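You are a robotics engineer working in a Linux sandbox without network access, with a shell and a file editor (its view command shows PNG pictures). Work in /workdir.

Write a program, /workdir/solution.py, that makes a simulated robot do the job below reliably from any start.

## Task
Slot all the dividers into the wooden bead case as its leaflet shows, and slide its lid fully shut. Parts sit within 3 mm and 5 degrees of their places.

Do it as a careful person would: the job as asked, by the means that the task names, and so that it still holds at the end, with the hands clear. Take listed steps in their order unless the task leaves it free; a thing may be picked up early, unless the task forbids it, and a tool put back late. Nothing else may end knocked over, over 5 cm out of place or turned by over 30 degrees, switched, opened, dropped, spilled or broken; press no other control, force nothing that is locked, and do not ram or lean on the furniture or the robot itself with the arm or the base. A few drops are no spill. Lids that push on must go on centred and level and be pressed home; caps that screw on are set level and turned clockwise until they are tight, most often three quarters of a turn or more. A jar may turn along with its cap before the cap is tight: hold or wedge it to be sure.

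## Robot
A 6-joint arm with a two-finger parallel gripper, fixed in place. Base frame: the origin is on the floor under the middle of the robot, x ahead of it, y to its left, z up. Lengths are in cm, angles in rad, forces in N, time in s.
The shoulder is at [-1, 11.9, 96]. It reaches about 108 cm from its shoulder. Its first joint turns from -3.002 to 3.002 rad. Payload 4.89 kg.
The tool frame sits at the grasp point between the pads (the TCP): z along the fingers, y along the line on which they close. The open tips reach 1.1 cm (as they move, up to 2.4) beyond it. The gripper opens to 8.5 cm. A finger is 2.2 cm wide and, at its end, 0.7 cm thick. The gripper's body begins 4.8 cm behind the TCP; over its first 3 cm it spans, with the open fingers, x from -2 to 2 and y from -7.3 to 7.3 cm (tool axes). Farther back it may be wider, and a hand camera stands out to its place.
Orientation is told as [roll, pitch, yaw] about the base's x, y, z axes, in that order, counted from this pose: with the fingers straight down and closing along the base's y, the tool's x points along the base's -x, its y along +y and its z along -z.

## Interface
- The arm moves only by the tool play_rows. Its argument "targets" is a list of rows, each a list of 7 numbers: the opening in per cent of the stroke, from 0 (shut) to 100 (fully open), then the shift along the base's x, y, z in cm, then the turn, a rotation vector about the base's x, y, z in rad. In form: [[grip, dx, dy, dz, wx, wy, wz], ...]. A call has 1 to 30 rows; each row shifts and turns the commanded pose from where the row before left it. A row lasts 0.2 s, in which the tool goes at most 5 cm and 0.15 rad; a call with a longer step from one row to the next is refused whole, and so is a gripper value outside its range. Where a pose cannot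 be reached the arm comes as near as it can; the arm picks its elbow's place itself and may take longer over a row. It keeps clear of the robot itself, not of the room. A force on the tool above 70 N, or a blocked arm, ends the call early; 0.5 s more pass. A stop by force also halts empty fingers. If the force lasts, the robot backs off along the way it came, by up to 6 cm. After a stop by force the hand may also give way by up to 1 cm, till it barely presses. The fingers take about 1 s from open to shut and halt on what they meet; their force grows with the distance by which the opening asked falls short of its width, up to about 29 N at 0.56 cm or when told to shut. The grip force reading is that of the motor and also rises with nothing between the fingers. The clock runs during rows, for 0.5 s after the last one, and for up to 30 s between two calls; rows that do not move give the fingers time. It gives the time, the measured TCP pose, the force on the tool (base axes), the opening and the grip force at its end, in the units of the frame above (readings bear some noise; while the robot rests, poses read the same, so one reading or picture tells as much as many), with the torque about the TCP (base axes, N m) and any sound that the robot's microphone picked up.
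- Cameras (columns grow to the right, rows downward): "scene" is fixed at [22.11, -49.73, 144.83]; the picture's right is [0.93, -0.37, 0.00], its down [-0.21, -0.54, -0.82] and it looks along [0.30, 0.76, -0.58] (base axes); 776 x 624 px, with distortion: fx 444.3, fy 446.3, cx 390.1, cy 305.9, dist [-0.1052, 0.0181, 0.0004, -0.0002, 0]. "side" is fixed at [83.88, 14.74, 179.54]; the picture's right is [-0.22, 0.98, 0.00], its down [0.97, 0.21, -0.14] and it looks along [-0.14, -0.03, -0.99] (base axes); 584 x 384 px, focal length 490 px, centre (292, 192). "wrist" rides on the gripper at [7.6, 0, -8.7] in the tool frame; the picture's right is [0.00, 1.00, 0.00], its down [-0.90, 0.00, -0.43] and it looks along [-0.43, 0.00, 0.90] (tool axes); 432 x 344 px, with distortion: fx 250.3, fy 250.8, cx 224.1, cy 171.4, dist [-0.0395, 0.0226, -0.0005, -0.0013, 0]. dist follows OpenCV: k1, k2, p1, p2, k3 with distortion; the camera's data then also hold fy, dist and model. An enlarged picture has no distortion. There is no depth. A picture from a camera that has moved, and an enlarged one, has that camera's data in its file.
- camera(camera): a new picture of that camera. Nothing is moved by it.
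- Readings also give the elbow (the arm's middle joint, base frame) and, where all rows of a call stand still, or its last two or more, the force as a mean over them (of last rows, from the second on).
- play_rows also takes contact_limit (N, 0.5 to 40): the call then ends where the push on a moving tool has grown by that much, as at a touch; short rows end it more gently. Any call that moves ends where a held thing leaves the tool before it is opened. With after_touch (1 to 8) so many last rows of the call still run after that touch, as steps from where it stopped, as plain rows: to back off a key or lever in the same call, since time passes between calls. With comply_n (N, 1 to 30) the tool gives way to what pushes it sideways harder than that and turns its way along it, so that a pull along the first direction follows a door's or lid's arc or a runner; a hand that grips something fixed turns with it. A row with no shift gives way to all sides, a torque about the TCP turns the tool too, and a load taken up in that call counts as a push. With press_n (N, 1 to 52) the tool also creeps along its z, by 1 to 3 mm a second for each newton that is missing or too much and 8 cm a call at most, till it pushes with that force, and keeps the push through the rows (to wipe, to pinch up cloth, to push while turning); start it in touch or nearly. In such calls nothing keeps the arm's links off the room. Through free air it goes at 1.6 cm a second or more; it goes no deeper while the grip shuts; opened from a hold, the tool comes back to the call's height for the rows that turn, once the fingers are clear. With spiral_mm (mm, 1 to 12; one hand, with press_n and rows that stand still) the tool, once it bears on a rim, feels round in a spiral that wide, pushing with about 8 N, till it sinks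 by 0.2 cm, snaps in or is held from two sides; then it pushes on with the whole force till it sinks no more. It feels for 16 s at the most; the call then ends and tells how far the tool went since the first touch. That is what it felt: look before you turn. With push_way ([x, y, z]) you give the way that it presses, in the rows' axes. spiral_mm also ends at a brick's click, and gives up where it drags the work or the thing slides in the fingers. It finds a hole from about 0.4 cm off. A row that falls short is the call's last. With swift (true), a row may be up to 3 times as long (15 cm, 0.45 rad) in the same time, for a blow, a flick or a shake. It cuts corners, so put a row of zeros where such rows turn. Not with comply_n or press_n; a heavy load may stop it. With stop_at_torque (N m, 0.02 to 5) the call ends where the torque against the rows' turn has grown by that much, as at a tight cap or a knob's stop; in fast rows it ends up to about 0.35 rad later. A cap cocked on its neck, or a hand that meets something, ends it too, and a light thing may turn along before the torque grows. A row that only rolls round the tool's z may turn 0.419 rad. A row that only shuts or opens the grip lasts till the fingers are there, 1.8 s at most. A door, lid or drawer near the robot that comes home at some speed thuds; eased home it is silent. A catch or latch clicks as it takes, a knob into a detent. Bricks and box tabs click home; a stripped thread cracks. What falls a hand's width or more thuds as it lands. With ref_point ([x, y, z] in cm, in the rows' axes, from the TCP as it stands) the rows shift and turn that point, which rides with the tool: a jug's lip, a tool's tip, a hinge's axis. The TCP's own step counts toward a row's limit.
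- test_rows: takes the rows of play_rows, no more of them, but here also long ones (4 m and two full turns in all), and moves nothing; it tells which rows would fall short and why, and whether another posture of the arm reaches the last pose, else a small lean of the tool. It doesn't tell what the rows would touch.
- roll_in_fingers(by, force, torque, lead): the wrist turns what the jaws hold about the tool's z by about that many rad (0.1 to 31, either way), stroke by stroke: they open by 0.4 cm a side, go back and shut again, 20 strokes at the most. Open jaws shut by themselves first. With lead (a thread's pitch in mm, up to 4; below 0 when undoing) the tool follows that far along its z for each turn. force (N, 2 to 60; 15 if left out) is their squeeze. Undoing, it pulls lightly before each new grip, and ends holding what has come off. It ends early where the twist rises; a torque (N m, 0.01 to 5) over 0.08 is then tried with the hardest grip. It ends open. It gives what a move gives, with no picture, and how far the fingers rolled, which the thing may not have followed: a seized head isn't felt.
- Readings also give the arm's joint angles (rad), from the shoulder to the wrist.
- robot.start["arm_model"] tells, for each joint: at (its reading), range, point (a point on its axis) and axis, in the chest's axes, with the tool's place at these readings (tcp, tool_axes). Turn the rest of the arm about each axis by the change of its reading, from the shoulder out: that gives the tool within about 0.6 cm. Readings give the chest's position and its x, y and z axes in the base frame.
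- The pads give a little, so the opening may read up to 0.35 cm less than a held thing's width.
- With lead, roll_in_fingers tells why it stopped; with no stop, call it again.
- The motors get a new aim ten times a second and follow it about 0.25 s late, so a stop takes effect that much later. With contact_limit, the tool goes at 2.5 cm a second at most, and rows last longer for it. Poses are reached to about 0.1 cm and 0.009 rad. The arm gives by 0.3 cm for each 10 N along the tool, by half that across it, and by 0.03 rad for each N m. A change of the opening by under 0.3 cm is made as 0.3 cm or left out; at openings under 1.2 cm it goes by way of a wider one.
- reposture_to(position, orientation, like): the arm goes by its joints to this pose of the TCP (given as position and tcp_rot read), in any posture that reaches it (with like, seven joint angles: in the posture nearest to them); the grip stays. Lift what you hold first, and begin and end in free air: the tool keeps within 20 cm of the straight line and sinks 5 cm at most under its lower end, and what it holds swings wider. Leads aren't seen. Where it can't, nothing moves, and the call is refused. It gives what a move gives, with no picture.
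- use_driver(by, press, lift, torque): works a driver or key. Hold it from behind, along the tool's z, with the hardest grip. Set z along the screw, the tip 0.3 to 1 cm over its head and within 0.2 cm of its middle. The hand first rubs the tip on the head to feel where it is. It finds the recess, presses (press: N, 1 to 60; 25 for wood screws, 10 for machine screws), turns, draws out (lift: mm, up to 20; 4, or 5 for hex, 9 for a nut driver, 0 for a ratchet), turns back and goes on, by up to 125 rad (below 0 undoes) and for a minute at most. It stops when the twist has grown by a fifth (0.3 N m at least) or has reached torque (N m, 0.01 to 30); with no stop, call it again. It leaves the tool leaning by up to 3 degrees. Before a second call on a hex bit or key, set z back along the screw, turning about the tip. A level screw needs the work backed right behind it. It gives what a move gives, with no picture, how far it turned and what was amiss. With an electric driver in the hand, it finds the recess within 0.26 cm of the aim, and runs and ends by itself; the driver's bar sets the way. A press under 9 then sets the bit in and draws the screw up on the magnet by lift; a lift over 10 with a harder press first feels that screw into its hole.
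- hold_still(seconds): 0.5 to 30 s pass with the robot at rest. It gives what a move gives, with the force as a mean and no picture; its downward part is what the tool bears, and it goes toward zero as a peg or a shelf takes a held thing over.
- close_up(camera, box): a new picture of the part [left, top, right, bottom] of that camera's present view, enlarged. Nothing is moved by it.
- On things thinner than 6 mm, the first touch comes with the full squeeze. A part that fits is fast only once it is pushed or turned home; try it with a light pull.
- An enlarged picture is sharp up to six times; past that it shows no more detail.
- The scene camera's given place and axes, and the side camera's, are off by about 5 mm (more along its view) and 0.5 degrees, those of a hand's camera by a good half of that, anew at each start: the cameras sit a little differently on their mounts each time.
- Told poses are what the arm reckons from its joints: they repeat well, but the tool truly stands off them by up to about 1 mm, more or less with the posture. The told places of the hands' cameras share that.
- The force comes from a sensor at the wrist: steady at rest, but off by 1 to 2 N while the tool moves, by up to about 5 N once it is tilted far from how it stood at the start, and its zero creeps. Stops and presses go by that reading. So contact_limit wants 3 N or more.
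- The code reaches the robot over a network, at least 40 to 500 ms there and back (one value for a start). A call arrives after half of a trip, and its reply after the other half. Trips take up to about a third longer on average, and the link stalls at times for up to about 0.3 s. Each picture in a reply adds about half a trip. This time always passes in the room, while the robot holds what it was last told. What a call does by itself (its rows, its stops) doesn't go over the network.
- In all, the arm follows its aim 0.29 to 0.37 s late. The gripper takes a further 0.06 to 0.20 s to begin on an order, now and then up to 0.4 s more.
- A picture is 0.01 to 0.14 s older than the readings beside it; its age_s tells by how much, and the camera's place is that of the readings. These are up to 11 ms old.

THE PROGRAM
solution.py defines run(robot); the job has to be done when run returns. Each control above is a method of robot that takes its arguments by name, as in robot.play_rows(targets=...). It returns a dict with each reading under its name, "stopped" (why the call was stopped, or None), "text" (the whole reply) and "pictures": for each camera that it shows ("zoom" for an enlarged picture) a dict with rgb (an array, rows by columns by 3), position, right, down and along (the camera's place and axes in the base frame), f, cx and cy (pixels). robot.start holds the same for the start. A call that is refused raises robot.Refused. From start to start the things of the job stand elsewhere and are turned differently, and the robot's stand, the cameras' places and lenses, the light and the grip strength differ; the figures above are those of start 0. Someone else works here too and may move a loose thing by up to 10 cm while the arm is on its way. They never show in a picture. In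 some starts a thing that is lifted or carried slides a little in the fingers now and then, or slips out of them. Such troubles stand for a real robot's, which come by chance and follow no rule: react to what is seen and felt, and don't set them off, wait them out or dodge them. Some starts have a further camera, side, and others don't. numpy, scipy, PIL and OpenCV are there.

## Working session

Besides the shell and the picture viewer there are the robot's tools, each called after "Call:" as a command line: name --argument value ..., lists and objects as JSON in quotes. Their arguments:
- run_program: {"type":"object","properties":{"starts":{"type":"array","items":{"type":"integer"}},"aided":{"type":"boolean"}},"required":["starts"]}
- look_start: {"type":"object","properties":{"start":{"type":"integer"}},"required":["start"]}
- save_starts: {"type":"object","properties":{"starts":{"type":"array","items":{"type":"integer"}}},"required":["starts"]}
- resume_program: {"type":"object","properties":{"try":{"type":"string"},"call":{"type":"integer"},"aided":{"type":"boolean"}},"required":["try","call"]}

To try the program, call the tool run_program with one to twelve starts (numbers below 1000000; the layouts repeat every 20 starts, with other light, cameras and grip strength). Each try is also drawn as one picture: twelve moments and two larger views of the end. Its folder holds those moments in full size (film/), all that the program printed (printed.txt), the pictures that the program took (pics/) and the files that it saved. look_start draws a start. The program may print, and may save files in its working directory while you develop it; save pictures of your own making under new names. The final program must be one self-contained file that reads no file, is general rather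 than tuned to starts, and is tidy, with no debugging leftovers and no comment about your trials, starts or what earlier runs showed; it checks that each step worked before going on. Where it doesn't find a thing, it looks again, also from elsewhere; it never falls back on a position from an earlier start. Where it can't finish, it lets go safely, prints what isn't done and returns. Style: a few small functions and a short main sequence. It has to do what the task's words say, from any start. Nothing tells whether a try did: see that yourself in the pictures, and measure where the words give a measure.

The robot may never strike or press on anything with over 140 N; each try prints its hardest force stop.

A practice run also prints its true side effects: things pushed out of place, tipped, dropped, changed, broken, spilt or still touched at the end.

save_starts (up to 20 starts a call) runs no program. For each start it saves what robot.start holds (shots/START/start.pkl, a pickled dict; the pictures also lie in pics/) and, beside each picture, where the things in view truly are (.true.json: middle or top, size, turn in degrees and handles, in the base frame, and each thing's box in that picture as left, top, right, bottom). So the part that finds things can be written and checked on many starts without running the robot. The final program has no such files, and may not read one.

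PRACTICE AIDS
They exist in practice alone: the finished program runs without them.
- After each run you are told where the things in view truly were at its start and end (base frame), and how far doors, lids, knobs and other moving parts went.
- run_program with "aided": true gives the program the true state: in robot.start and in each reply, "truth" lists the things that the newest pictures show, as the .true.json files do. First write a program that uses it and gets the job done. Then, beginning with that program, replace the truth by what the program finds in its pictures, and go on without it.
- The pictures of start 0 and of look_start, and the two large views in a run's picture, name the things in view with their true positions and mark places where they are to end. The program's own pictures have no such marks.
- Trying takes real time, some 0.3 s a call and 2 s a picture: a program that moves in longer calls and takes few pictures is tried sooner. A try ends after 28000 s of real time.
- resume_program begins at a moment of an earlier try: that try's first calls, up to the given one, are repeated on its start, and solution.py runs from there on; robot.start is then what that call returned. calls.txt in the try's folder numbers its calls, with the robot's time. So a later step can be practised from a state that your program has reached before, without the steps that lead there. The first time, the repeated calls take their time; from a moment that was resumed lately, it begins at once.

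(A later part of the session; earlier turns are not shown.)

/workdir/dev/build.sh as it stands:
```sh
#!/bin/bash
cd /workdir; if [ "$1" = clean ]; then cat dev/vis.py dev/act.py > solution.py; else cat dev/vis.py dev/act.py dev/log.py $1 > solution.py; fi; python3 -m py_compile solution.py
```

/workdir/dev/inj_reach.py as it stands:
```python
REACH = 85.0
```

```bash
cd /workdir && sed -n 481,932p dev/act.py; cat dev/log.py; cat dev/sum.sh
```

```text
    return bench.facing(locate(views, shape, known, rough, bench.z)), views


def pinches(bench, shape, pose, aim=0):
    """Ways to pinch a loose divider from above that are clear of the things about it.
    The nearer to the aim on its length, the deeper and the freer, the better."""
    yaw, pitch, roll = angles(pose)
    half, end = shape.size[2] / 2, shape.size[0] / 2 - 0.45
    sin, cos = abs(np.sin(roll)), abs(np.cos(roll))
    opening, top = 2 * (half * sin + 0.15 * cos) + 1, half * cos + 0.15 * sin
    footprint = np.mgrid[-1.2:1.21:0.2, -1:1.01:0.05, -TIP:-TIP:1j].reshape(3, -1).T * (1, opening / 2 + 0.8, 1)
    found = []
    for x, spare in product(np.arange(-end, end + 0.1, 0.5), (0.6, 1.4) if abs(roll) < 0.6 else (0,)):
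        hand = frame(*pose[:3, 3], yaw, pitch * (abs(pitch) > 0.06)) @ frame(x, 0, TIP - top + spare)
        tips = carry(hand, footprint)
        room = np.min(np.maximum(tips[:, 2], bench.z) - bench.heights(tips))
        if room > -0.45 and radius(hand) < REACH + 1 and (intrusion := bench.intrusion(hand)) < 2.5:
            cost = abs(x - aim) + spare + 3 * (spare > 0 and room < 0.4) + max(0, intrusion)
            found.append(Pinch(cost, hand, opening / STROKE * 100, 0.3 if spare else 1.3 if room < 0.9 else 0.6))
    return found


def drag_loose(bench, shape, pose):
    """Put the fingertips on a divider that can't be pinched, and draw it to where it can."""
    arm, z, level = bench.arm, pose[2, 3], frame(*pose[:3, 3], yaw_of(pose))
    tip, face = patch(1.2, 0.9), patch(shape.size[0] / 2, shape.size[2] / 2)
    spots = [level @ frame(x, y) for y in (0, -0.4, 0.4, -0.8, 0.8) for x in (0, -1.5, 1.5, -3, 3)]
    spot = min(spots, key=lambda spot: max(bench.heights(carry(spot, tip)).max(), z + 0.2))

    def cost(way):
        blocked = any(bench.heights(carry(spot, tip) + part * way).max() > z + 0.5 for part in (0.5, 1))
        before, after = (np.maximum(bench.heights(carry(level, face) + part * way), z - 0.4).mean() for part in (0, 1))
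        best = min((pinch.cost for pinch in pinches(bench, shape, frame(*way) @ pose)), default=12)
        return 20 * blocked + 30 * (after - before) + best + 8 * bench.dice.random()

    way = min((level[:3, :2] @ way for way in ((3.5, 0), (-3.5, 0), (0, 2.5), (0, -2.5))), key=cost)
    arm.opening = 0
    bench.travel(raised(spot, TIP + 4))
    arm.move(bench.above(spot[:2, 3], TIP, yaw_of(spot)), step=0.2, contact_limit=3)
    arm.move(arm.aim, frame(*way) @ arm.aim, step=0.25, press_n=4, contact_limit=12)


def shoves(bench, shape, pose):
    """Ways to push a loose divider along itself by one of its ends, as (start, way), the most direct first."""
    level, half, found = frame(*pose[:3, 3], yaw_of(pose)), shape.size[0] / 2, []
    for y, end in product((0, -0.3, 0.3, -0.6, 0.6, -0.9, 0.9), bench.dice.permutation((1, -1))):
        height = bench.heights(carry(level @ frame(end * (half - 1), y), patch(4.2, 1.35))).max() + 0.3
        ahead = bench.heights(carry(level @ frame(-end * (half + 2)), patch(2, 0.3))).max()
        start = bench.facing(frame(*carry(level, (end * (half + 1.8), y, 0))[:2], height, yaw_of(pose) + np.pi / 2))
        is_free = radius(start) < REACH and bench.intrusion(raised(start, TIP)) < 1 and ahead < pose[2, 3]
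        if is_free and height < carry(pose, (end * half, 0, 0))[2] + 0.8 * np.cos(angles(pose)[2]):
            found.append((start, -end * 5.5 * level[:3, 0]))
    return found


def nudge(bench, shape, pose):
    """Move a divider that can't be pinched. One that stands or leans is mostly pushed by its end."""
    ways = shoves(bench, shape, pose)
    if ways and bench.dice.random() < 0.7:
        shove(bench, *ways[0])
    else:
        drag_loose(bench, shape, pose)


def pinch_loose(bench, shape, pose):
    """Pinch a loose divider by its faces or by its edges, and lift it; gives the pose of its middle in the hand.
    After a miss, another place along it is tried."""
    arm = bench.arm
    ways = pinches(bench, shape, pose, shape.size[0] * (bench.dice.random() - 0.5) * (bench.misses > 0))
    needs_nudge = not ways or bench.misses % 3 == 2
    bench.misses += bool(ways)
    if needs_nudge:
        nudge(bench, shape, pose)
        raise Trouble(f'the {shape.name} lies out of grasp')
    pinch = min(ways, key=lambda pinch: pinch.cost)
    arm.opening = pinch.opening
    bench.travel(raised(pinch.hand, max(2, bench.z + TIP + 4.7 - pinch.hand[2, 3])))
    arm.move(raised(pinch.hand, -pinch.sink), step=0.2, contact_limit=3)
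    gap = arm.fingers(0) if arm.hand[2, 3] < pinch.hand[2, 3] + 0.7 else 0
    if not (0.15 < gap < 0.45 or 1.5 < gap < 2.95):
        arm.fingers(pinch.opening)
        raise Trouble(f'the fingers missed the {shape.name}')
    held = inv(arm.hand) @ pose
    arm.go(raised(arm.aim, 2), step=0.5)
    bench.misses = 0
    return held


def stand_up(bench, shape, side):
    """Turn a divider that is held by its edges into one held by its faces: with the fingers pointing slightly
    upward and loosened, it tips over onto the lower pad. The edge on that side of the hand becomes its top."""
    arm = bench.arm
    place = free_spot(bench, shape, arm.aim, 66)
    place = bench.above(place[:2, 3], 26, azimuth(place) - side * np.pi / 2)
    arm.go(bench.above(arm.aim[:2, 3], 22, yaw_of(arm.aim)), place, place @ frame(roll=side * 1.75))
    arm.fingers(38)
    arm.fingers(0)
    arm.go(place)


def pick_up(bench, shape):
    """Pick up a loose divider; gives its pose in the hand.
    If it can't be held upright, it is laid where that is easier."""
    arm = bench.arm
    pose, views = find_loose(bench, shape)
    held = pinch_loose(bench, shape, pose)
    if arm.gap > 2.7 and abs(held[0, 3]) < 0.6 and abs(held[1, 2]) > 0.97:
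        upper, lower = (notch_contrast(views, shape, pose, heights) for heights in ((0.5, 1), (-0.5, -1)))
        notched_side = np.copysign(1, held[1, 2] * (upper - lower))
        stand_up(bench, shape, notched_side if shape is LONG else -notched_side)
        held = frame(held[0, 3], 0, -0.5)
    if arm.holds and arm.gap < 0.45 and abs(held[0, 3]) < 1.6:
        return frame(held[0, 3], 0, held[2, 3] - shape.size[2] / 2)
    if arm.holds:
        set_down(bench, free_spot(bench, shape, bench.case) @ frame(-held[0, 3]))
    raise Trouble(f"the {shape.name} isn't held upright")


# Fitting a divider

def check_notches(arm, shape, held):
    """The long dividers go in with their notches up, the short ones with their notches down."""
    view = arm.look()
    near = shape._replace(notches=[x for x in shape.notches if -7 < x + held[0, 3] < -1])
    contrast = notch_contrast([view], near, view.hand @ in_hand(arm, view, shape, held), [shape.size[2] - 0.1])
    if (contrast > 0.07) != (shape is LONG):
        raise Trouble(f'the {shape.name} is upside down')


def bring_to_case(bench, shape, slot):
    """Carry the held divider to the case, and true it up across one of the corners there."""
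    arm = bench.arm
    if bench.held is None or not arm.holds:
        raise Trouble(f"the {shape.name} isn't held as it should be")
    over_slot = raised(slot @ inv(GRIP[shape]), 7)
    bench.travel(bench.case @ over_slot)
    if not track_case(bench, arm.look()):
        find_case(bench)
        bench.travel(bench.case @ over_slot)
    corners = [bench.case @ frame(side * 9.45, 6.3, CASE.size[2], -side * np.pi / 4) for side in (1, -1)]
    rests = [bench.facing(corner @ frame(y=-0.39 * shape.size[0])) for corner in corners]
    rest = max(rests, key=lambda pose: pose[:3, 0] @ (bench.case @ slot)[:3, 0])
    held, bench.held = bench.held, None
    held = true_up(arm, shape, rest, held)
    check_notches(arm, shape, held)
    bench.held = held


def line_up(bench, shape, held, place):
    """Bring the held divider to a pose in the case's frame, by what the camera shows of both."""
    arm = bench.arm
    for _ in range(4):
        view = arm.look()
        held = in_hand(arm, view, shape, held)
        if not track_case(bench, view, close=True):
            raise Trouble('the case has moved')
        goal = bench.case @ place @ inv(held)
        if distance(goal, view.hand) < 0.5:
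            arm.settle(goal, step=1)
            return held
        arm.go(goal, step=1, contact_limit=6)
    raise Trouble(f"the {shape.name} doesn't come to rest over its place")


def slot_in(bench, shape, slot):
    """Lower the held divider into its slots and let go. A long one goes down between the walls askew,
    where it has play, and is straightened on top of its slots."""
    slot = inv(bench.case) @ bench.facing(bench.case @ slot)
    bring_to_case(bench, shape, slot)
    arm, held = bench.arm, bench.held
    side = np.sign((inv(bench.case @ slot) @ arm.aim)[1, 0])

    def at(height, skew=0.):
        return raised(slot, height - FLOOR) @ frame(yaw=side * skew)

    def hand_at(*where):
        return bench.case @ at(*where) @ inv(held)

    skew = 0.25 * (shape is LONG)
    arm.go(hand_at(5.2, skew))
    held = line_up(bench, shape, held, at(4.8, skew))
    if shape is LONG:
        arm.go(hand_at(3.7, skew), hand_at(3.7, 0.14), step=0.25, contact_limit=4)
        arm.move(raised(arm.aim, -0.9), step=0.1, contact_limit=3.5)
        height = (inv(bench.case) @ arm.hand @ held)[2, 3]
        arm.go(hand_at(height), step=0.25)
        held = line_up(bench, shape, held, at(height))
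    arm.move(raised(arm.aim, (hand_at(-0.2) - arm.hand)[2, 3]), step=0.2, contact_limit=6)
    short = (arm.hand - hand_at(FLOOR))[2, 3]
    if short > 0.6:
        raise Trouble(f'the {shape.name} stopped {short:.1f} cm above the floor')
    arm.fingers(AJAR)
    arm.go(raised(arm.aim, 3.5), step=1)


def press_home(bench, shape, slot):
    """Press on the slot's divider with a fingertip; tells how far its top stands above its place."""
    arm = bench.arm
    top = bench.facing(bench.case @ slot) @ frame(0.7 * (shape is LONG), 0.35, shape.size[2] + TIP)
    arm.opening = 0
    arm.go(frame(*top[:2, 3], arm.aim[2, 3], yaw_of(top)))
    arm.fingers(0)
    arm.move(raised(top, -0.5), step=0.2, contact_limit=6)
    proud = arm.hand[2, 3] - top[2, 3]
    arm.go(raised(arm.aim, 1))
    arm.opening = AJAR
    return proud


def fill_slot(bench, shape, slot):
    let_go(bench)
    bench.held = pick_up(bench, shape) if bench.loose else take_divider(bench, shape)
    persist(bench, 3, slot_in, shape, slot)
    if abs(press_home(bench, shape, slot)) > 0.25:
        raise Trouble(f"the {shape.name} isn't seated")
    bench.seated.append((shape, slot))
    bench.loose = False


# The lid

def sight_handle(bench, rough):
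    """The pose of the lid's handle, if it is near this place. A lid on the table lies on its hazy side."""
    view = bench.look_from(bench.above(rough[:2, 3], 24))
    points = grid(rough[:2, 3], bench.z + 1.5, 24, 0.3)
    plan = view.plan(points)
    near = norm(points[..., :2] - rough[:2, 3], axis=-1) < 14
    layers = [(plan['wood'] * near, block(2.3, 0.6)), (-2 * plan['wood'], block(4.2, 2.4, (3.4, 1.6)))]
    score, pose = search(points, layers, HALF_TURN, 5)[0]
    if score < 0.5:
        return None

    def haze(pose):
        return plan['haze'][within(points, pose @ frame(y=6), 8.8, 3.5)].mean() + 0.04 * pose[:3, 0] @ rough[:3, 0]

    views = bench.look_around(bench.facing(pose))
    middle = turned_like(locate(views, HANDLE, [], pose, bench.z), rough[:3, 0])
    pose = frame(*middle[:3, 3], *angles(middle)[:2]) @ frame(z=-0.6 * HANDLE.size[2])
    found = fit(views, HANDLE, pose, (0.5, 0.5, 0.5, 0.1, 0.1, 0.2), (0.5, 0.3, 0.2, 0.15))
    if found.pose[2, 3] < bench.z + 0.6:
        flat = bench.above(found.pose[:2, 3], SHEET, yaw_of(found.pose))
        found = fit(views, HANDLE, max((flat, flat @ frame(yaw=np.pi)), key=haze), LEVEL, (0.3, 0.15))
    is_wall = within(found.pose[:3, 3], bench.case, 10.2, 6.9) and found.pose[2, 3] < bench.z + 3.1
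    return found.pose if found.share > 0.6 and not is_wall else None


def lid_candidates(bench):
    """Places where the lid's handle may be: where it was last, where the table shows a hazy sheet with a wooden bar,
    and on the case."""
    if bench.handle is not None:
        yield bench.handle
    bench.survey()
    points, plan = bench.chart(1)
    sheet = -HANDLE_ON_LID[:2, 3]
    layers = [(plan['wood'], block(2.3, 0.6)), (plan['table'], block(5, 3.6, (3.6, 2.2))),
              (plan['haze'], block(8.8, 5.7, at=sheet)), (-plan['haze'], block(12, 8.9, (10, 6.9), sheet))]
    yield from (pose for score, pose in search(points, layers, np.radians(np.arange(0, 360, 5)), 18)[:3] if score > 1.3)
    yield bench.case if bench.handle is None else bench.above(bench.case[:2, 3], 0, yaw_of(bench.handle))


def find_handle(bench):
    for rough in lid_candidates(bench):
        handle = sight_handle(bench, rough)
        if handle is not None:
            bench.handle = handle
            return handle
    raise Trouble('the lid is not in sight')


def drag_case(bench, goal):
    """Slide the case over the table by its middle divider."""
    arm = bench.arm
    find_case(bench)
    middle = bench.facing(bench.case @ SLOTS[-1][1])
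    arm.opening = AJAR
    bench.travel(raised(middle @ inv(GRIP[SHORT]), 3))
    grasp(arm, SHORT, middle)
    held = inv(arm.aim) @ bench.case
    arm.move(goal @ inv(held), step=0.5, contact_limit=12)
    bench.case = bench.above((arm.aim @ held)[:2, 3], 0, yaw_of(arm.aim @ held))
    arm.fingers(AJAR)
    arm.go(raised(arm.aim, 3.5), step=1)
    if abs(press_home(bench, *SLOTS[-1])) > 0.25:
        raise Trouble("the middle divider isn't seated")


def make_room(bench):
    """If the lid couldn't be held in front of the case, move the case as little as is needed."""
    lid = bench.handle @ inv(HANDLE_ON_LID)
    bench.survey()
    points, plan = bench.chart(0)
    taken = (plan['table'] <= 0.1) & ~within(points, bench.case, 14, 11)
    flat = bench.front | within(points, bench.rack, 12, 15) | within(points, lid, 12, 9)
    in_way_of_lid = points[bench.wall | opened(taken & ~flat, 5)]
    in_way_of_case = points[bench.wall | opened(taken, 3) | within(points, lid, 9.4, 6.3)]

    def moved(move):
        return frame(*(bench.case[:3, 3] + (*move[:2], 0)), yaw_of(bench.case) + move[2])

    def lid_fits(move, margin):
        is_free = not within(in_way_of_lid, moved(move) @ frame(y=-12.7), 9.4 + margin, 6.3 + margin).any()
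        return is_free and radius(moved(move) @ frame(y=-16.5)) <= REACH - 2

    def case_passes(move):
        way = (1, 1.5), (0.25, 0.5), (0.5, 0.5), (0.75, 0.5)
        return not any(within(in_way_of_case, moved(move * part), 9.9 + gap, 6.6 + gap).any() for part, gap in way)

    moves = np.mgrid[-16:8.1:2, -12:12.1:2, -2:2.1:0.25].reshape(3, -1).T
    for margin, move in product((2.6, 1.2), sorted(moves, key=lambda move: norm(move * (1, 1, 10)))):
        if lid_fits(move, margin) and (not move.any() or case_passes(move)):
            bench.room = moved(move)
            if move.any():
                drag_case(bench, bench.room)
            return
    raise Trouble('there is no room for the lid in front of the case')


def take_handle(bench, handle):
    """Grasp the lid's handle; gives its pose in the hand."""
    bench.arm.opening = 34
    bench.travel(handle @ inv(GRIP[HANDLE]) @ frame(z=2.5))
    return grasp(bench.arm, HANDLE, handle)


def start_in_grooves(bench, held, flip):
    """Carry the held lid to the case's low wall, and slide it in with its leading edge dipped onto that wall."""
    arm = bench.arm

    def handle_at(depth, height, dip=0., skew=0.):
        """The handle's pose with the lid's leading edge that far past the case's front and over the low wall."""
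        edge = bench.case @ frame(0, depth - 6.6, LEDGE + height, roll=-dip)
        return edge @ frame(y=-6.3, yaw=skew) @ HANDLE_ON_LID @ flip

    arm.go(raised(arm.aim, 2), step=0.5)
    bench.travel(handle_at(10.5, 11) @ inv(held))
    found = fit([arm.look()], CASE, bench.case, LEVEL, (0.5, 0.2))
    if min(found.counts[:2]) < 8 or distance(found.pose, bench.case) > 0.4:
        raise Trouble('the case has moved')
    askew = bench.handle[2, 3] > bench.z + 0.6
    held = true_up(arm, HANDLE, handle_at(11.5, CASE.size[2] - LEDGE, skew=0.25), held, askew)
    arm.go(raised(arm.aim, 1), handle_at(0.5, 2.8, 0.03) @ inv(held))
    arm.settle(handle_at(0.5, 0.5, 0.03) @ inv(held), step=1, contact_limit=5)
    way = (0.5, -0.08, 0.03), (2, -0.05, 0.03), (3, 0.03), (6, 0.03)
    if not arm.move(*(handle_at(*at) @ inv(held) for at in way), step=0.2, contact_limit=8):
        if arm.holds:
            arm.move(handle_at(-1, 0.1) @ inv(held), step=0.5, contact_limit=8)
        raise Trouble("the lid doesn't go into its grooves")


def enter_lid(bench):
    """Take the lid the way round that twists the wrist least, and leave it half in its grooves; else put it back."""
    arm = bench.arm

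    def twist(flip):
        poses = [pose @ flip for pose in (bench.handle, bench.case, bench.case @ frame(y=-16))]
        return max(abs(wrap(yaw_of(pose) - azimuth(pose))) for pose in poses)

    flip = min((np.eye(4), frame(yaw=np.pi)), key=twist)
    held = take_handle(bench, bench.handle @ flip)
    home = arm.aim
    try:
        start_in_grooves(bench, held, flip)
        arm.fingers(ajar(HANDLE))
        arm.go(raised(arm.aim, 4), step=1)
    except Trouble:
        if arm.holds:
            set_down(bench, home)
        raise
    finally:
        bench.handle = bench.above(arm.hand[:2, 3], 0, yaw_of(arm.hand)) @ flip


def push_lid(bench):
    """Push the lid by its handle with one finger, a little farther than it can go: the case then slides along.
    A lid that sits askew in its grooves is straightened first."""
    arm = bench.arm
    handle = bench.facing(bench.above(bench.handle[:2, 3], LEDGE + SHEET + 0.1, yaw_of(bench.handle)))
    local = inv(bench.case) @ handle
    y, z = local[1:3, 3]

    def hand_at(y):
        return turned_like(bench.case @ frame(0, y, z), handle[:3, 0]) @ inv(GRIP[HANDLE])

    if abs(local[1, 0]) > 0.03:
        take_handle(bench, handle)
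        arm.move(hand_at(y - 0.5), hand_at(max(y, SHUT - 6)), step=0.2, contact_limit=8)
        arm.fingers(ajar(HANDLE))
    else:
        arm.opening = ajar(HANDLE)
        bench.travel(raised(hand_at(y), 2))
        arm.go(hand_at(y), step=0.5, contact_limit=4)
    arm.move(hand_at(SHUT + 0.9), step=0.4, contact_limit=8)
    arm.go(frame(*-0.5 * bench.case[:3, 1]) @ arm.aim)
    bench.handle = bench.above(arm.aim[:2, 3], 0, yaw_of(bench.case))
    arm.go(raised(arm.aim, 4), step=1)


def shut_lid(bench):
    """Look where the lid is and take it a step on, until it is seen to be shut."""
    for _ in range(6):
        let_go(bench)
        find_case(bench)
        local = inv(bench.case) @ find_handle(bench)
        x, y, z = local[:3, 3]
        is_square = min(abs(local[0, 0]), local[2, 2]) > 0.985
        in_grooves = is_square and abs(x) < 1.5 and -17 < y < SHUT + 0.5 and 2.9 < z < 4
        if in_grooves and y > SHUT - 0.2:
            return
        if in_grooves:
            push_lid(bench)
        elif z < 0.6 and distance(bench.case @ frame(y=-16), bench.room @ frame(y=-16)) > 2:
            make_room(bench)
        else:
            enter_lid(bench)
    raise Trouble("the lid isn't shut")


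# The job

def back_off(bench):
    """Rise clear of the things on the table, with the fingers pointing down."""
    arm = bench.arm
    arm.aim = arm.hand
    height = arm.aim[2, 3] if bench.z is None else max(arm.aim[2, 3], bench.z + CLEAR)
    arm.move(frame(*arm.aim[:2, 3], height, yaw_of(arm.aim)), step=1)


def persist(bench, tries, step, *arguments):
    """Try a step until it has worked."""
    for left in reversed(range(tries)):
        try:
            return step(bench, *arguments)
        except (Trouble, bench.arm.robot.Refused):
            back_off(bench)
            if not left:
                raise


def run(robot):
    bench = Bench(Arm(robot))
    try:
        persist(bench, 5, calibrate)
        for shape, slot in SLOTS:
            persist(bench, 24, fill_slot, shape, slot)
        persist(bench, 3, return_rack)
        persist(bench, 10, shut_lid)
    except (Trouble, robot.Refused) as trouble:
        missing = len(SLOTS) - len(bench.seated)
        print(f"Not done: {missing} of {len(SLOTS)} dividers aren't in, and the lid isn't shut ({trouble}).")
        with suppress(Trouble, robot.Refused):
            let_go(bench)
            back_off(bench)


# ---- development instrumentation ----
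import functools, traceback, pickle
_LOG = open('log.txt', 'w'); _print = print; _NOTES = []; _S = dict(drop=0, n=0, stray=0); _INJECT = {}
_rng = np.random.default_rng()
def print(*a):
    if str(a[0]).startswith('Not done'): _S['end'] = a[0]
    _print(*a, file=_LOG, flush=True)
class _Spy:
    def __init__(s, r): s.r = r; s.start = r.start; s.Refused = r.Refused; s.n = 0; s.last = r.start; s.truth = []; _S['spy'] = s
    def __getattr__(s, name):
        def call(**kw):
            s.n += 1
            skip = _S.pop('skip', 0)
            if name == 'play_rows' and _S['drop'] and not skip:
                j = min(_S['drop'], len(kw['targets'])); _S['drop'] = 0
                rows = [list(r) for r in kw['targets'][:j]]
                for r in rows[-3:]: r[0] = _S.get('open', 12)
                s.r.play_rows(targets=rows); s.n += 1
                r = dict(s.r.play_rows(targets=[[0, 0, 0, 0, 0, 0, 0]])); r['stopped'] = f'INJECTED in row {j}: the held thing left the tool'
            else: r = getattr(s.r, name)(**kw)
            if 'position' in r:
                s.last = r
                extra = [l for l in r['text'].split('\n') if not l.startswith(('t:', 'position', 'tcp_rot', 'ft_', 'wrist_t', 'finger_', 'grasp_', 'joint', 'elbow', 'chest', 'mean force', 'stopped in row'))]
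                print(f"  {s.n} t{r['t']} n{len(kw.get('targets', []))}", r['position'], r['tcp_rot'], 'F', r['ft_force'], 'gap', r['finger_gap'], (r['stopped'] or '')[:50], *extra)
            else:
                msg = ''; s.truth = r.get('truth', [])
                for t in s.truth:
                    k = t['name']
                    if k in ('long divider', 'short divider', 'sliding lid'):
                        h = frame(*s.last['position'], *s.last['tcp_rot'][::-1]); loc = carry(inv(h), t['centre'])
                        if np.linalg.norm(loc) < 7 and s.last['finger_gap'] < 1.5 and (abs(loc[1]) < 0.7 or 'lid' in k): msg += f" HELD {k} {loc.round(2).tolist()} yaw {t['yaw']} tilt {t['tilt']}"
                    if k == 'wooden bead case': msg += f" CASE {t['centre'][:2]} {t['yaw']} {t['tilt']}"
                    if k not in ('long divider', 'short divider', 'sliding lid', 'wooden bead case'):
                        now = np.r_[t['centre'], t['yaw'] / 5, t.get('tilt', 0) / 5]; old = _S.setdefault('T' + k, (now, s.n))
                        if np.abs(now - old[0]).max() > 0.12: print('MOVED', k, (now - old[0]).round(2).tolist(), 'since', old[1])
                        _S['T' + k] = (now, s.n)
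                print(f'  {s.n} {name}', msg)
            return r
        return call
def _p(T): return f'{T[:3,3].round(2).tolist()} {np.degrees(angles(T)).round(1).tolist()}'
_fit = fit
def fit(views, shape, pose, slack, *a, **k):
    f = _fit(views, shape, pose, slack, *a, **k)
    d = inv(pose) @ f.pose
    print(f'    fit {shape.name} {_p(f.pose)} d {_p(d)} share {f.share:.2f} n {f.counts.astype(int).tolist()} err {f.error:.3f}' + (f' mount {_p(f.mount)}' if len(views) > 2 else ''))
    return f
_search = search
def search(*a, **k):
    r = _search(*a, **k); print('    search', [(round(float(s), 2), p[:2, 3].round(1).tolist(), round(np.degrees(yaw_of(p)))) for s, p in r[:3]]); return r
_locate = locate
def locate(views, shape, known, rough, table):
    r = _locate(views, shape, known, rough, table); _S['stray'] += 1
    ts = [t for t in _S['spy'].truth if shape.name in t['name']]
    t = min(ts, key=lambda t: np.linalg.norm(np.array(t['centre']) - r[:3, 3]), default=None)
    print('LOCATE', _S['stray'], shape.name, _p(r), 'TRUE', t and (t['centre'], t['yaw'], t['tilt']))
    pickle.dump(dict(views=[vars(v) for v in views], shape=shape.name, known=known, rough=rough, table=table, pose=r, truth=_S['spy'].truth, case=_S['bench'].case, dividers=[(s.name, p) for s, p in _S['bench'].dividers()]), open(f"stray{_S['stray']:02d}.pkl", 'wb'))
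    return r
_nc = notch_contrast
def notch_contrast(views, shape, pose, heights):
    r = _nc(views, shape, pose, heights); print('NOTCH', shape.name, heights, round(r, 2)); return r
def _trace(name):
    f = globals()[name]
    def g(*a, **k):
        if isinstance(a[0], Bench): _S['bench'] = a[0]
        print('>', name, *[x.name for x in a if hasattr(x, 'tint')])
        try: r = f(*a, **k)
        except Trouble as e:
            if not hasattr(e, 'told'): e.told = 1; print('! TROUBLE in', name, e); _NOTES.append(str(e)[:60])
            raise
        if isinstance(r, np.ndarray) and r.shape == (4, 4): print('<', name, _p(r))
        if name == 'find_handle': print('HANDLE', _p(inv(a[0].case) @ r))
        if isinstance(r, float): print('<', name, round(r, 2))
        if name in _INJECT and _rng.random() < _INJECT[name]:
            _S['drop'] = int(_rng.integers(4, 17)); _S['open'] = 26 if name == 'take_handle' else 12
            if name == 'take_handle': _INJECT[name] *= 0.7; _S['skip'] = 1
        return r
    globals()[name] = g
for _n in ('true_up sight_rack fill_slot press_home find_handle calibrate find_case find_rack take_divider slot_in shut_lid take_handle enter_lid push_lid make_room stand_up set_down drag_case sight_handle drag_loose shove pick_up find_loose return_rack sight_empty_rack').split():
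    if _n in globals(): _trace(_n)
_run = run
def run(robot):
    try: _run(_Spy(robot))
    except Trouble as e: _print('ENDED', e); print('ENDED', e)
    except Exception: print(traceback.format_exc()); _print(traceback.format_exc()[-300:])
    else: _print(_S.get('end', 'FINISHED')); print(_S.get('end', 'FINISHED'))
    _print(len(_NOTES), 'troubles')
#!/bin/bash
for d in "$@"; do echo "== $d"; grep -E "^(LOCATE|NOTCH|! TROUBLE|> (stand_up|set_down|drag_loose|shove|take_divider|take_handle|drag_case)|HANDLE|ENDED|FINISHED|Trace|Not)" $d/log.txt | grep -v 'held as it should' | sed -E 's/ ?(long|short) divider//g; s/! TROUBLE in/!/; s/NOTCH \(0.5, 1\)/U/; s/NOTCH \(-0.5, -1\)/L/; s/NOTCH \[[0-9.]*\]/top/; s/; the comm.*//; s/the held thing left the tool/LEFT/' | awk '/^LOCATE|take_divider|take_handle/{printf "\n"} {printf "%s | ", $0}' | cut -c1-${W:-260}; echo; done
```

```bash
cd /workdir && dev/build.sh dev/inj_reach.py && echo ok
```

```text
ok
```

Call:
run_program --starts '[220,239,235,231]' --aided true

```text
start 220: the program ran to its end; ended at 989 s after 474 calls; force stops 0; side effects: none; picture: runs/029_start220/film.png
truly, at the start (base frame, cm): wooden bead case middle [75.5, 5.4, 76.1], turned 88.0 degrees; long divider middle [84.1, 29.2, 76.0], turned -108.0 degrees; long divider middle [92.7, 26.4, 76.0], turned -108.0 degrees; short divider middle [78.4, 31.0, 76.0], turned -108.0 degrees; short divider middle [81.2, 30.1, 76.0], turned -108.0 degrees; short divider middle [87.0, 28.2, 76.0], turned -108.0 degrees; short divider middle [89.8, 27.3, 76.0], turned -108.0 degrees; short divider middle [95.5, 25.5, 76.0], turned -108.0 degrees; sliding lid middle [72.4, -14.7, 74.9], turned -5.0 degrees
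truly, at the end (base frame, cm): wooden bead case middle [65.3, 5.5, 76.1], turned 87.0 degrees; long divider middle [63.4, 5.6, 75.8], turned 87.0 degrees; long divider middle [67.1, 5.4, 75.8], turned 87.0 degrees; short divider middle [65.0, -0.3, 75.8], turned -3.0 degrees; short divider middle [65.6, 11.3, 75.8], turned -3.0 degrees; short divider middle [65.1, 2.6, 75.8], turned -3.0 degrees; short divider middle [65.4, 8.4, 75.8], turned -3.0 degrees; short divider middle [65.2, 5.5, 75.8], turned -3.0 degrees; sliding lid middle [65.5, 5.5, 78.2], turned 87.0 degrees; case leaflet middle [95.1, -5.2, 88.9], turned -88.0 degrees; divider rack middle [86.5, 28.3, 74.8], turned -108.0 degrees
FINISHED
9 troubles

start 239: the program ran to its end; ended at 713 s after 354 calls; force stops 0; side effects: none; picture: runs/029_start239/film.png
truly, at the start (base frame, cm): wooden bead case middle [79.3, 10.5, 76.1], turned -20.0 degrees; long divider middle [82.7, 31.4, 76.0], turned -92.0 degrees; long divider middle [91.7, 31.1, 76.0], turned -92.0 degrees; short divider middle [76.7, 31.6, 76.0], turned -92.0 degrees; short divider middle [79.7, 31.5, 76.0], turned -92.0 degrees; short divider middle [85.7, 31.3, 76.0], turned -92.0 degrees; short divider middle [88.7, 31.2, 76.0], turned -92.0 degrees; short divider middle [94.7, 31.0, 76.0], turned -92.0 degrees; sliding lid middle [85.3, -7.4, 74.9], turned 1.0 degrees
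truly, at the end (base frame, cm): wooden bead case middle [79.4, 10.9, 76.1], turned -21.0 degrees; long divider middle [80.1, 12.7, 75.8], turned -22.0 degrees; long divider middle [78.8, 9.2, 75.8], turned -21.0 degrees; short divider middle [74.0, 13.1, 75.8], turned -112.0 degrees; short divider middle [84.9, 8.8, 75.8], turned -111.0 degrees; short divider middle [76.8, 12.0, 75.8], turned -111.0 degrees; short divider middle [82.1, 9.9, 75.8], turned 68.0 degrees; short divider middle [79.4, 11.0, 75.8], turned 69.0 degrees; sliding lid middle [79.3, 10.7, 78.2], turned -21.0 degrees; case leaflet middle [104.2, 10.0, 88.9], turned -90.0 degrees; divider rack middle [85.1, 31.1, 74.8], turned -92.0 degrees; sample stand middle [92.1, -30.5, 82.3], turned -70.0 degrees
FINISHED
3 troubles

start 235: the program ran to its end; ended at 1290 s after 626 calls; force stops 0; side effects: none; picture: runs/029_start235/film.png
truly, at the start (base frame, cm): wooden bead case middle [61.7, 9.2, 76.1], turned -158.0 degrees; long divider middle [71.4, 34.2, 76.0], turned -91.0 degrees; long divider middle [80.4, 34.1, 76.0], turned -91.0 degrees; short divider middle [65.4, 34.3, 76.0], turned -91.0 degrees; short divider middle [68.4, 34.3, 76.0], turned -91.0 degrees; short divider middle [74.4, 34.2, 76.0], turned -91.0 degrees; short divider middle [77.4, 34.1, 76.0], turned -91.0 degrees; short divider middle [83.4, 34.1, 76.0], turned -91.0 degrees; sliding lid middle [62.8, -12.1, 74.9], turned 12.0 degrees; pink melon bead middle [60.1, -41.0, 75.8], turned -90.0 degrees; gold spacer bead middle [65.3, -41.0, 75.4], turned -90.0 degrees; sample stand middle [77.1, -30.5, 82.3], turned -70.0 degrees; case leaflet middle [83.0, 1.0, 88.9], turned -83.0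 degrees; pin board middle [67.9, -41.0, 74.7], turned -90.0 degrees; purple round bead middle [70.5, -41.0, 75.7], turned -90.0 degrees
truly, at the end (base frame, cm): wooden bead case middle [63.1, 3.7, 76.1], turned -161.0 degrees; long divider middle [63.7, 1.9, 75.8], turned 19.0 degrees; long divider middle [62.5, 5.5, 75.8], turned 19.0 degrees; short divider middle [68.6, 5.5, 75.8], turned -71.0 degrees; short divider middle [57.6, 1.8, 75.8], turned -71.0 degrees; short divider middle [65.9, 4.6, 75.8], turned 109.0 degrees; short divider middle [60.4, 2.7, 75.8], turned -71.0 degrees; short divider middle [63.1, 3.7, 75.8], turned -71.0 degrees; sliding lid middle [62.4, 5.6, 78.2], turned -161.0 degrees; divider rack middle [73.6, 34.5, 74.8], turned -93.0 degrees
Not done: 0 of 7 dividers aren't in, and the lid isn't shut (the case is not in sight).
23 troubles

start 231: the program ran to its end; ended at 802 s after 334 calls; force stops 0; side effects: none; picture: runs/029_start231/film.png
truly, at the start (base frame, cm): wooden bead case middle [79.7, 13.4, 76.1], turned -83.0 degrees; long divider middle [73.6, 39.8, 76.0], turned -93.0 degrees; long divider middle [82.6, 39.3, 76.0], turned -93.0 degrees; short divider middle [67.6, 40.1, 76.0], turned -93.0 degrees; short divider middle [70.6, 39.9, 76.0], turned -93.0 degrees; short divider middle [76.6, 39.6, 76.0], turned -93.0 degrees; short divider middle [79.6, 39.4, 76.0], turned -93.0 degrees; short divider middle [85.6, 39.1, 76.0], turned -93.0 degrees; sliding lid middle [68.6, -14.0, 74.9], turned 116.0 degrees
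truly, at the end (base frame, cm): wooden bead case middle [80.1, 13.4, 76.1], turned -83.0 degrees; long divider middle [82.0, 13.6, 75.8], turned 97.0 degrees; long divider middle [78.3, 13.1, 75.8], turned 97.0 degrees; short divider middle [79.4, 19.2, 75.8], turned -173.0 degrees; short divider middle [80.8, 7.6, 75.8], turned -173.0 degrees; short divider middle [79.8, 16.2, 75.8], turned -173.0 degrees; short divider middle [80.5, 10.5, 75.8], turned -173.0 degrees; short divider middle [80.2, 13.4, 75.8], turned -173.0 degrees; sliding lid middle [79.9, 13.4, 78.2], turned -83.0 degrees; case leaflet middle [97.9, 17.4, 88.9], turned -92.0 degrees; divider rack middle [75.7, 40.0, 74.8], turned -93.0 degrees; sample stand middle [87.1, -25.5, 82.3], turned -70.0 degrees
FINISHED
0 troubles
```

```bash
cd /workdir && W=300 dev/sum.sh runs/029_start235 runs/029_start220 runs/029_start239; grep -n MOVED runs/029_start*/log.txt | head -40
```

```text
== runs/029_start235

> take_divider | top 0.33 | 
> take_divider | top 0.31 | 
> take_divider | top 0.0 | 
> take_divider | top 0.0 | 
> take_divider | ! true_up the has slipped out of the fingers | 
LOCATE 1 [57.04, 3.92, 79.74] [-22.9, -0.7, 5.2] TRUE ([57.1, 4.1, 79.6], -23.0, 0) | > set_down | ! pick_up the isn't held upright | 
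LOCATE 2 [60.5, -26.67, 74.31] [-0.9, -0.1, -83.5] TRUE ([60.5, -26.5, 74.1], 0.0, 90) | U 0.01 | L 0.7 | > stand_up | ! stand_up stopped in row 1: LEFT | 
LOCATE 3 [70.08, -33.42, 74.28] [-56.9, -0.3, 86.1] TRUE ([70.1, -33.2, 74.1], -57.0, 90) | ! pick_up the fingers missed the | 
LOCATE 4 [70.05, -33.35, 74.32] [-57.2, 0.3, -84.7] TRUE ([70.1, -33.2, 74.1], -57.0, 90) | > set_down | ! set_down stopped in row 5: LEFT | 
LOCATE 5 [66.59, -32.69, 74.17] [78.9, -0.1, -89.3] TRUE ([66.7, -32.6, 74.1], -101.0, 90) | U 0.7 | L 0.01 | > stand_up | top 0.0 | 
> take_divider | ! slot_in stopped in row 5: LEFT | 
LOCATE 6 [73.54, 34.0, 76.23] [-90.9, 6.9, -24.1] TRUE ([73.3, 34.2, 76.0], -92.0, 0) | ! slot_in stopped in row 4: LEFT | 
LOCATE 7 [73.54, 34.13, 76.26] [-93.9, 7.0, -31.3] TRUE ([73.3, 34.2, 76.0], -91.0, 7) | top 0.0 | 
> take_divider | top 0.0 | > shove | 
LOCATE 8 lid [63.6, -16.13, 75.38] [10.6, -1.1, -46.1] TRUE ([62.8, -12.1, 74.9], 12.0, 0) | HANDLE [7.57, 24.11, 0.3] [170.4, 0.0, 0.0] | 
LOCATE 9 lid [63.65, -16.15, 75.43] [9.8, 0.3, -49.2] TRUE ([62.8, -12.1, 74.9], 12.0, 0) | HANDLE [7.58, 24.12, 0.3] [170.1, 0.0, 0.0] | 
> take_handle | 
LOCATE 10 lid [57.66, 19.05, 78.36] [20.3, 2.1, -45.9] TRUE ([59.0, 15.4, 78.1], -159.0, 2) | HANDLE [0.12, -14.12, 3.34] [0.7, 0.9, 2.9] | 
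LOCATE 11 lid [61.36, 9.31, 78.66] [19.8, 7.0, -50.2] TRUE ([62.7, 5.7, 78.2], -160.0, 0) | HANDLE [10.54, 27.59, 3.63] [23.8, 0.2, 1.3] | 
> take_handle | > set_down | ! enter_lid the case has moved | 
LOCATE 12 lid [61.3, 9.39, 78.61] [18.4, 1.7, -51.5] TRUE ([62.7, 5.8, 78.2], -160.0, 0) | HANDLE [10.62, 28.13, 3.61] [23.8, 1.5, 0.9] | 
> take_handle | > set_down | ! enter_lid the case has moved | ! find_case the case is not in sight | ! find_case the case is not in sight | 
LOCATE 13 lid [61.33, 9.43, 78.79] [19.0, -1.1, -44.8] TRUE ([62.7, 5.8, 78.2], -160.0, 0) | HANDLE [10.41, 27.95, 3.7] [23.2, 2.1, -0.6] | 
> take_handle | > set_down | ! enter_lid the case has moved | 
LOCATE 14 lid [61.3, 9.33, 78.63] [20.5, -0.2, -50.6] TRUE ([62.6, 5.7, 78.2], -160.0, 0) | HANDLE [10.65, 28.26, 3.64] [23.2, 2.0, -0.0] | 
> take_handle | > set_down | ! enter_lid the case has moved | 
LOCATE 15 lid [61.24, 9.3, 78.58] [18.8, -5.6, -53.4] TRUE ([62.6, 5.7, 78.2], -161.0, 0) | HANDLE [10.47, 28.04, 3.68] [22.4, 2.8, -2.2] | 
> take_handle | > set_down | ! enter_lid the case has moved | ! find_case the case is not in sight | ! find_case the case is not in sight | ! find_case the case is not in sight | Not done: 0 of 7 dividers aren't in, and the lid isn't shut (the case is not in sight). | Not done: 0 of 7 dividers aren'

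== runs/029_start220

> take_divider | top 0.35 | 
> take_divider | top 0.41 | ! fill_slot the isn't seated | 
LOCATE 1 [77.66, 5.38, 76.27] [87.8, 0.3, 7.0] TRUE ([77.7, 5.4, 75.8], 88.0, 0) | top 0.4 | 
> take_divider | ! slot_in stopped in row 4: LEFT | 
LOCATE 2 [69.99, 33.6, 76.37] [-107.4, -2.7, -37.6] TRUE ([69.7, 33.8, 76.0], -108.0, 0) | ! pick_up the fingers missed the | 
LOCATE 3 [70.03, 33.7, 76.22] [-107.8, 3.3, -38.5] TRUE ([69.7, 33.8, 76.0], -108.0, 0) | ! pick_up the fingers missed the | 
LOCATE 4 [70.0, 33.82, 76.29] [-107.7, -2.8, -35.4] TRUE ([69.7, 33.8, 76.0], -108.0, 0) | > drag_loose | ! pick_up the lies out of grasp | 
LOCATE 5 [69.97, 33.7, 76.04] [-107.3, 2.4, -35.1] TRUE ([69.7, 33.7, 76.0], -108.0, 0) | ! pick_up the fingers missed the | 
LOCATE 6 [70.02, 33.51, 75.99] [-107.0, -3.5, -33.0] TRUE ([69.7, 33.7, 76.0], -108.0, 0) | > set_down | ! pick_up the isn't held upright | 
LOCATE 7 [73.81, -30.8, 74.08] [18.7, 0.2, -87.6] TRUE ([73.7, -30.8, 74.1], 19.0, 90) | U 0.0 | L 0.68 | > stand_up | top 0.0 | 
> take_divider | top 0.0 | 
> take_divider | top 0.0 | 
> take_divider | top 0.0 | 
> take_divider | top 0.0 | > shove | 
LOCATE 8 lid [71.98, -18.72, 75.37] [171.1, 5.1, -44.1] TRUE ([72.4, -14.7, 74.9], -5.0, 0) | HANDLE [-24.15, 2.6, 0.3] [-92.5, 0.0, 0.0] | > drag_case | 
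LOCATE 9 lid [71.99, -18.75, 75.19] [174.1, -0.5, -47.6] TRUE ([72.4, -14.7, 74.9], -5.0, 0) | HANDLE [-23.95, -7.3, 0.3] [-93.2, 0.0, 0.0] | 
> take_handle | 
LOCATE 10 lid [76.49, 5.08, 78.44] [85.7, -0.1, 47.0] TRUE ([72.5, 5.2, 78.2], 88.0, 1) | HANDLE [0.04, -10.9, 3.55] [0.5, -1.1, 0.4] | 
LOCATE 11 lid [69.52, 5.37, 78.44] [86.6, 1.3, -44.8] TRUE ([65.5, 5.5, 78.2], 87.0, 0) | HANDLE [0.04, -4.27, 3.6] [0.2, -0.1, -0.6] | FINISHED | 

== runs/029_start239

> take_divider | top 0.24 | 
> take_divider | top 0.27 | 
> take_divider | top 0.0 | 
> take_divider | top 0.0 | 
> take_divider | top 0.0 | 
> take_divider | ! slot_in stopped in row 4: LEFT | 
LOCATE 1 [80.1, 31.33, 75.77] [-90.9, 5.4, -25.0] TRUE ([79.8, 31.5, 76.0], -92.0, 0) | top 0.0 | 
> take_divider | top 0.0 | > shove | 
LOCATE 2 lid [85.39, -11.38, 75.14] [1.7, -0.3, -51.8] TRUE ([85.3, -7.4, 74.9], 1.0, 0) | HANDLE [13.48, -18.18, 0.3] [22.6, 0.0, 0.0] | 
LOCATE 3 lid [85.47, -11.35, 75.29] [1.5, -3.2, -51.2] TRUE ([85.3, -7.4, 74.9], 1.0, 0) | HANDLE [13.48, -18.18, 0.3] [22.2, 0.0, 0.0] | 
> take_handle | 
LOCATE 4 lid [75.37, 0.28, 78.32] [158.3, 0.3, -47.0] TRUE ([76.7, 4.1, 78.2], -21.0, 1) | HANDLE [-0.02, -10.88, 3.48] [0.0, -0.8, 3.2] | 
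LOCATE 5 lid [77.89, 7.0, 78.46] [157.1, 3.6, -50.2] TRUE ([79.3, 10.7, 78.2], -21.0, 0) | HANDLE [-0.01, -4.31, 3.51] [-0.1, -0.9, -0.3] | FINISHED | 

runs/029_start220/log.txt:61:MOVED divider rack [-6.1, 2.0, 0.0, 0.0, 0.0] since 34
runs/029_start220/log.txt:260:MOVED divider rack [-2.6, 0.8, 0.0, 0.0, 0.0] since 151
runs/029_start220/log.txt:394:MOVED divider rack [0.2, 0.0, 0.0, 0.0, 0.0] since 217
runs/029_start220/log.txt:450:MOVED divider rack [-0.6, 0.2, 0.0, 0.2, 0.0] since 275
runs/029_start220/log.txt:546:MOVED divider rack [0.1, 0.0, 0.0, -0.2, 0.0] since 329
runs/029_start220/log.txt:636:MOVED divider rack [8.5, -2.9, 0.0, 0.0, 0.0] since 379
runs/029_start231/log.txt:61:MOVED divider rack [-0.9, 0.1, 0.0, 0.0, 0.0] since 34
runs/029_start231/log.txt:178:MOVED divider rack [-2.5, 0.2, 0.0, 0.0, 0.0] since 103
runs/029_start231/log.txt:229:MOVED divider rack [0.0, 0.0, 0.0, -0.2, 0.0] since 133
runs/029_start231/log.txt:338:MOVED divider rack [-0.3, 0.0, 0.0, 0.0, 0.0] since 196
runs/029_start231/log.txt:432:MOVED divider rack [2.8, 0.1, 0.0, 0.2, 0.0] since 252
runs/029_start235/log.txt:61:MOVED divider rack [-1.1, 0.0, 0.0, 0.0, 0.0] since 34
runs/029_start235/log.txt:180:MOVED divider rack [-2.1, 0.1, 0.0, 0.0, 0.0] since 105
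runs/029_start235/log.txt:227:MOVED divider rack [-0.1, 0.0, 0.0, -0.2, 0.0] since 131
runs/029_start235/log.txt:275:MOVED divider rack [-0.2, 0.0, 0.0, 0.0, 0.0] since 157
runs/029_start235/log.txt:518:MOVED divider rack [-0.6, 0.0, 0.0, 0.0, 0.0] since 307
runs/029_start235/log.txt:549:MOVED divider rack [0.1, 0.0, 0.0, 0.2, 0.0] since 325
runs/029_start235/log.txt:567:MOVED divider rack [0.1, 0.1, 0.0, -0.6, 0.0] since 342
runs/029_start235/log.txt:616:MOVED divider rack [0.0, 0.0, 0.0, -0.2, 0.0] since 369
runs/029_start235/log.txt:657:MOVED divider rack [3.1, 0.1, 0.0, 0.4, 0.0] since 393
runs/029_start239/log.txt:60:MOVED divider rack [-6.2, 0.2, 0.0, 0.2, 0.0] since 34
runs/029_start239/log.txt:174:MOVED divider rack [-2.6, 0.0, 0.0, -0.2, 0.0] since 100
runs/029_start239/log.txt:366:MOVED divider rack [0.2, 0.0, 0.0, 0.2, 0.0] since 212
runs/029_start239/log.txt:424:MOVED divider rack [0.0, 0.0, 0.0, -0.2, 0.0] since 247
runs/029_start239/log.txt:464:MOVED divider rack [8.1, -0.4, 0.0, 0.0, 0.0] since 271
```

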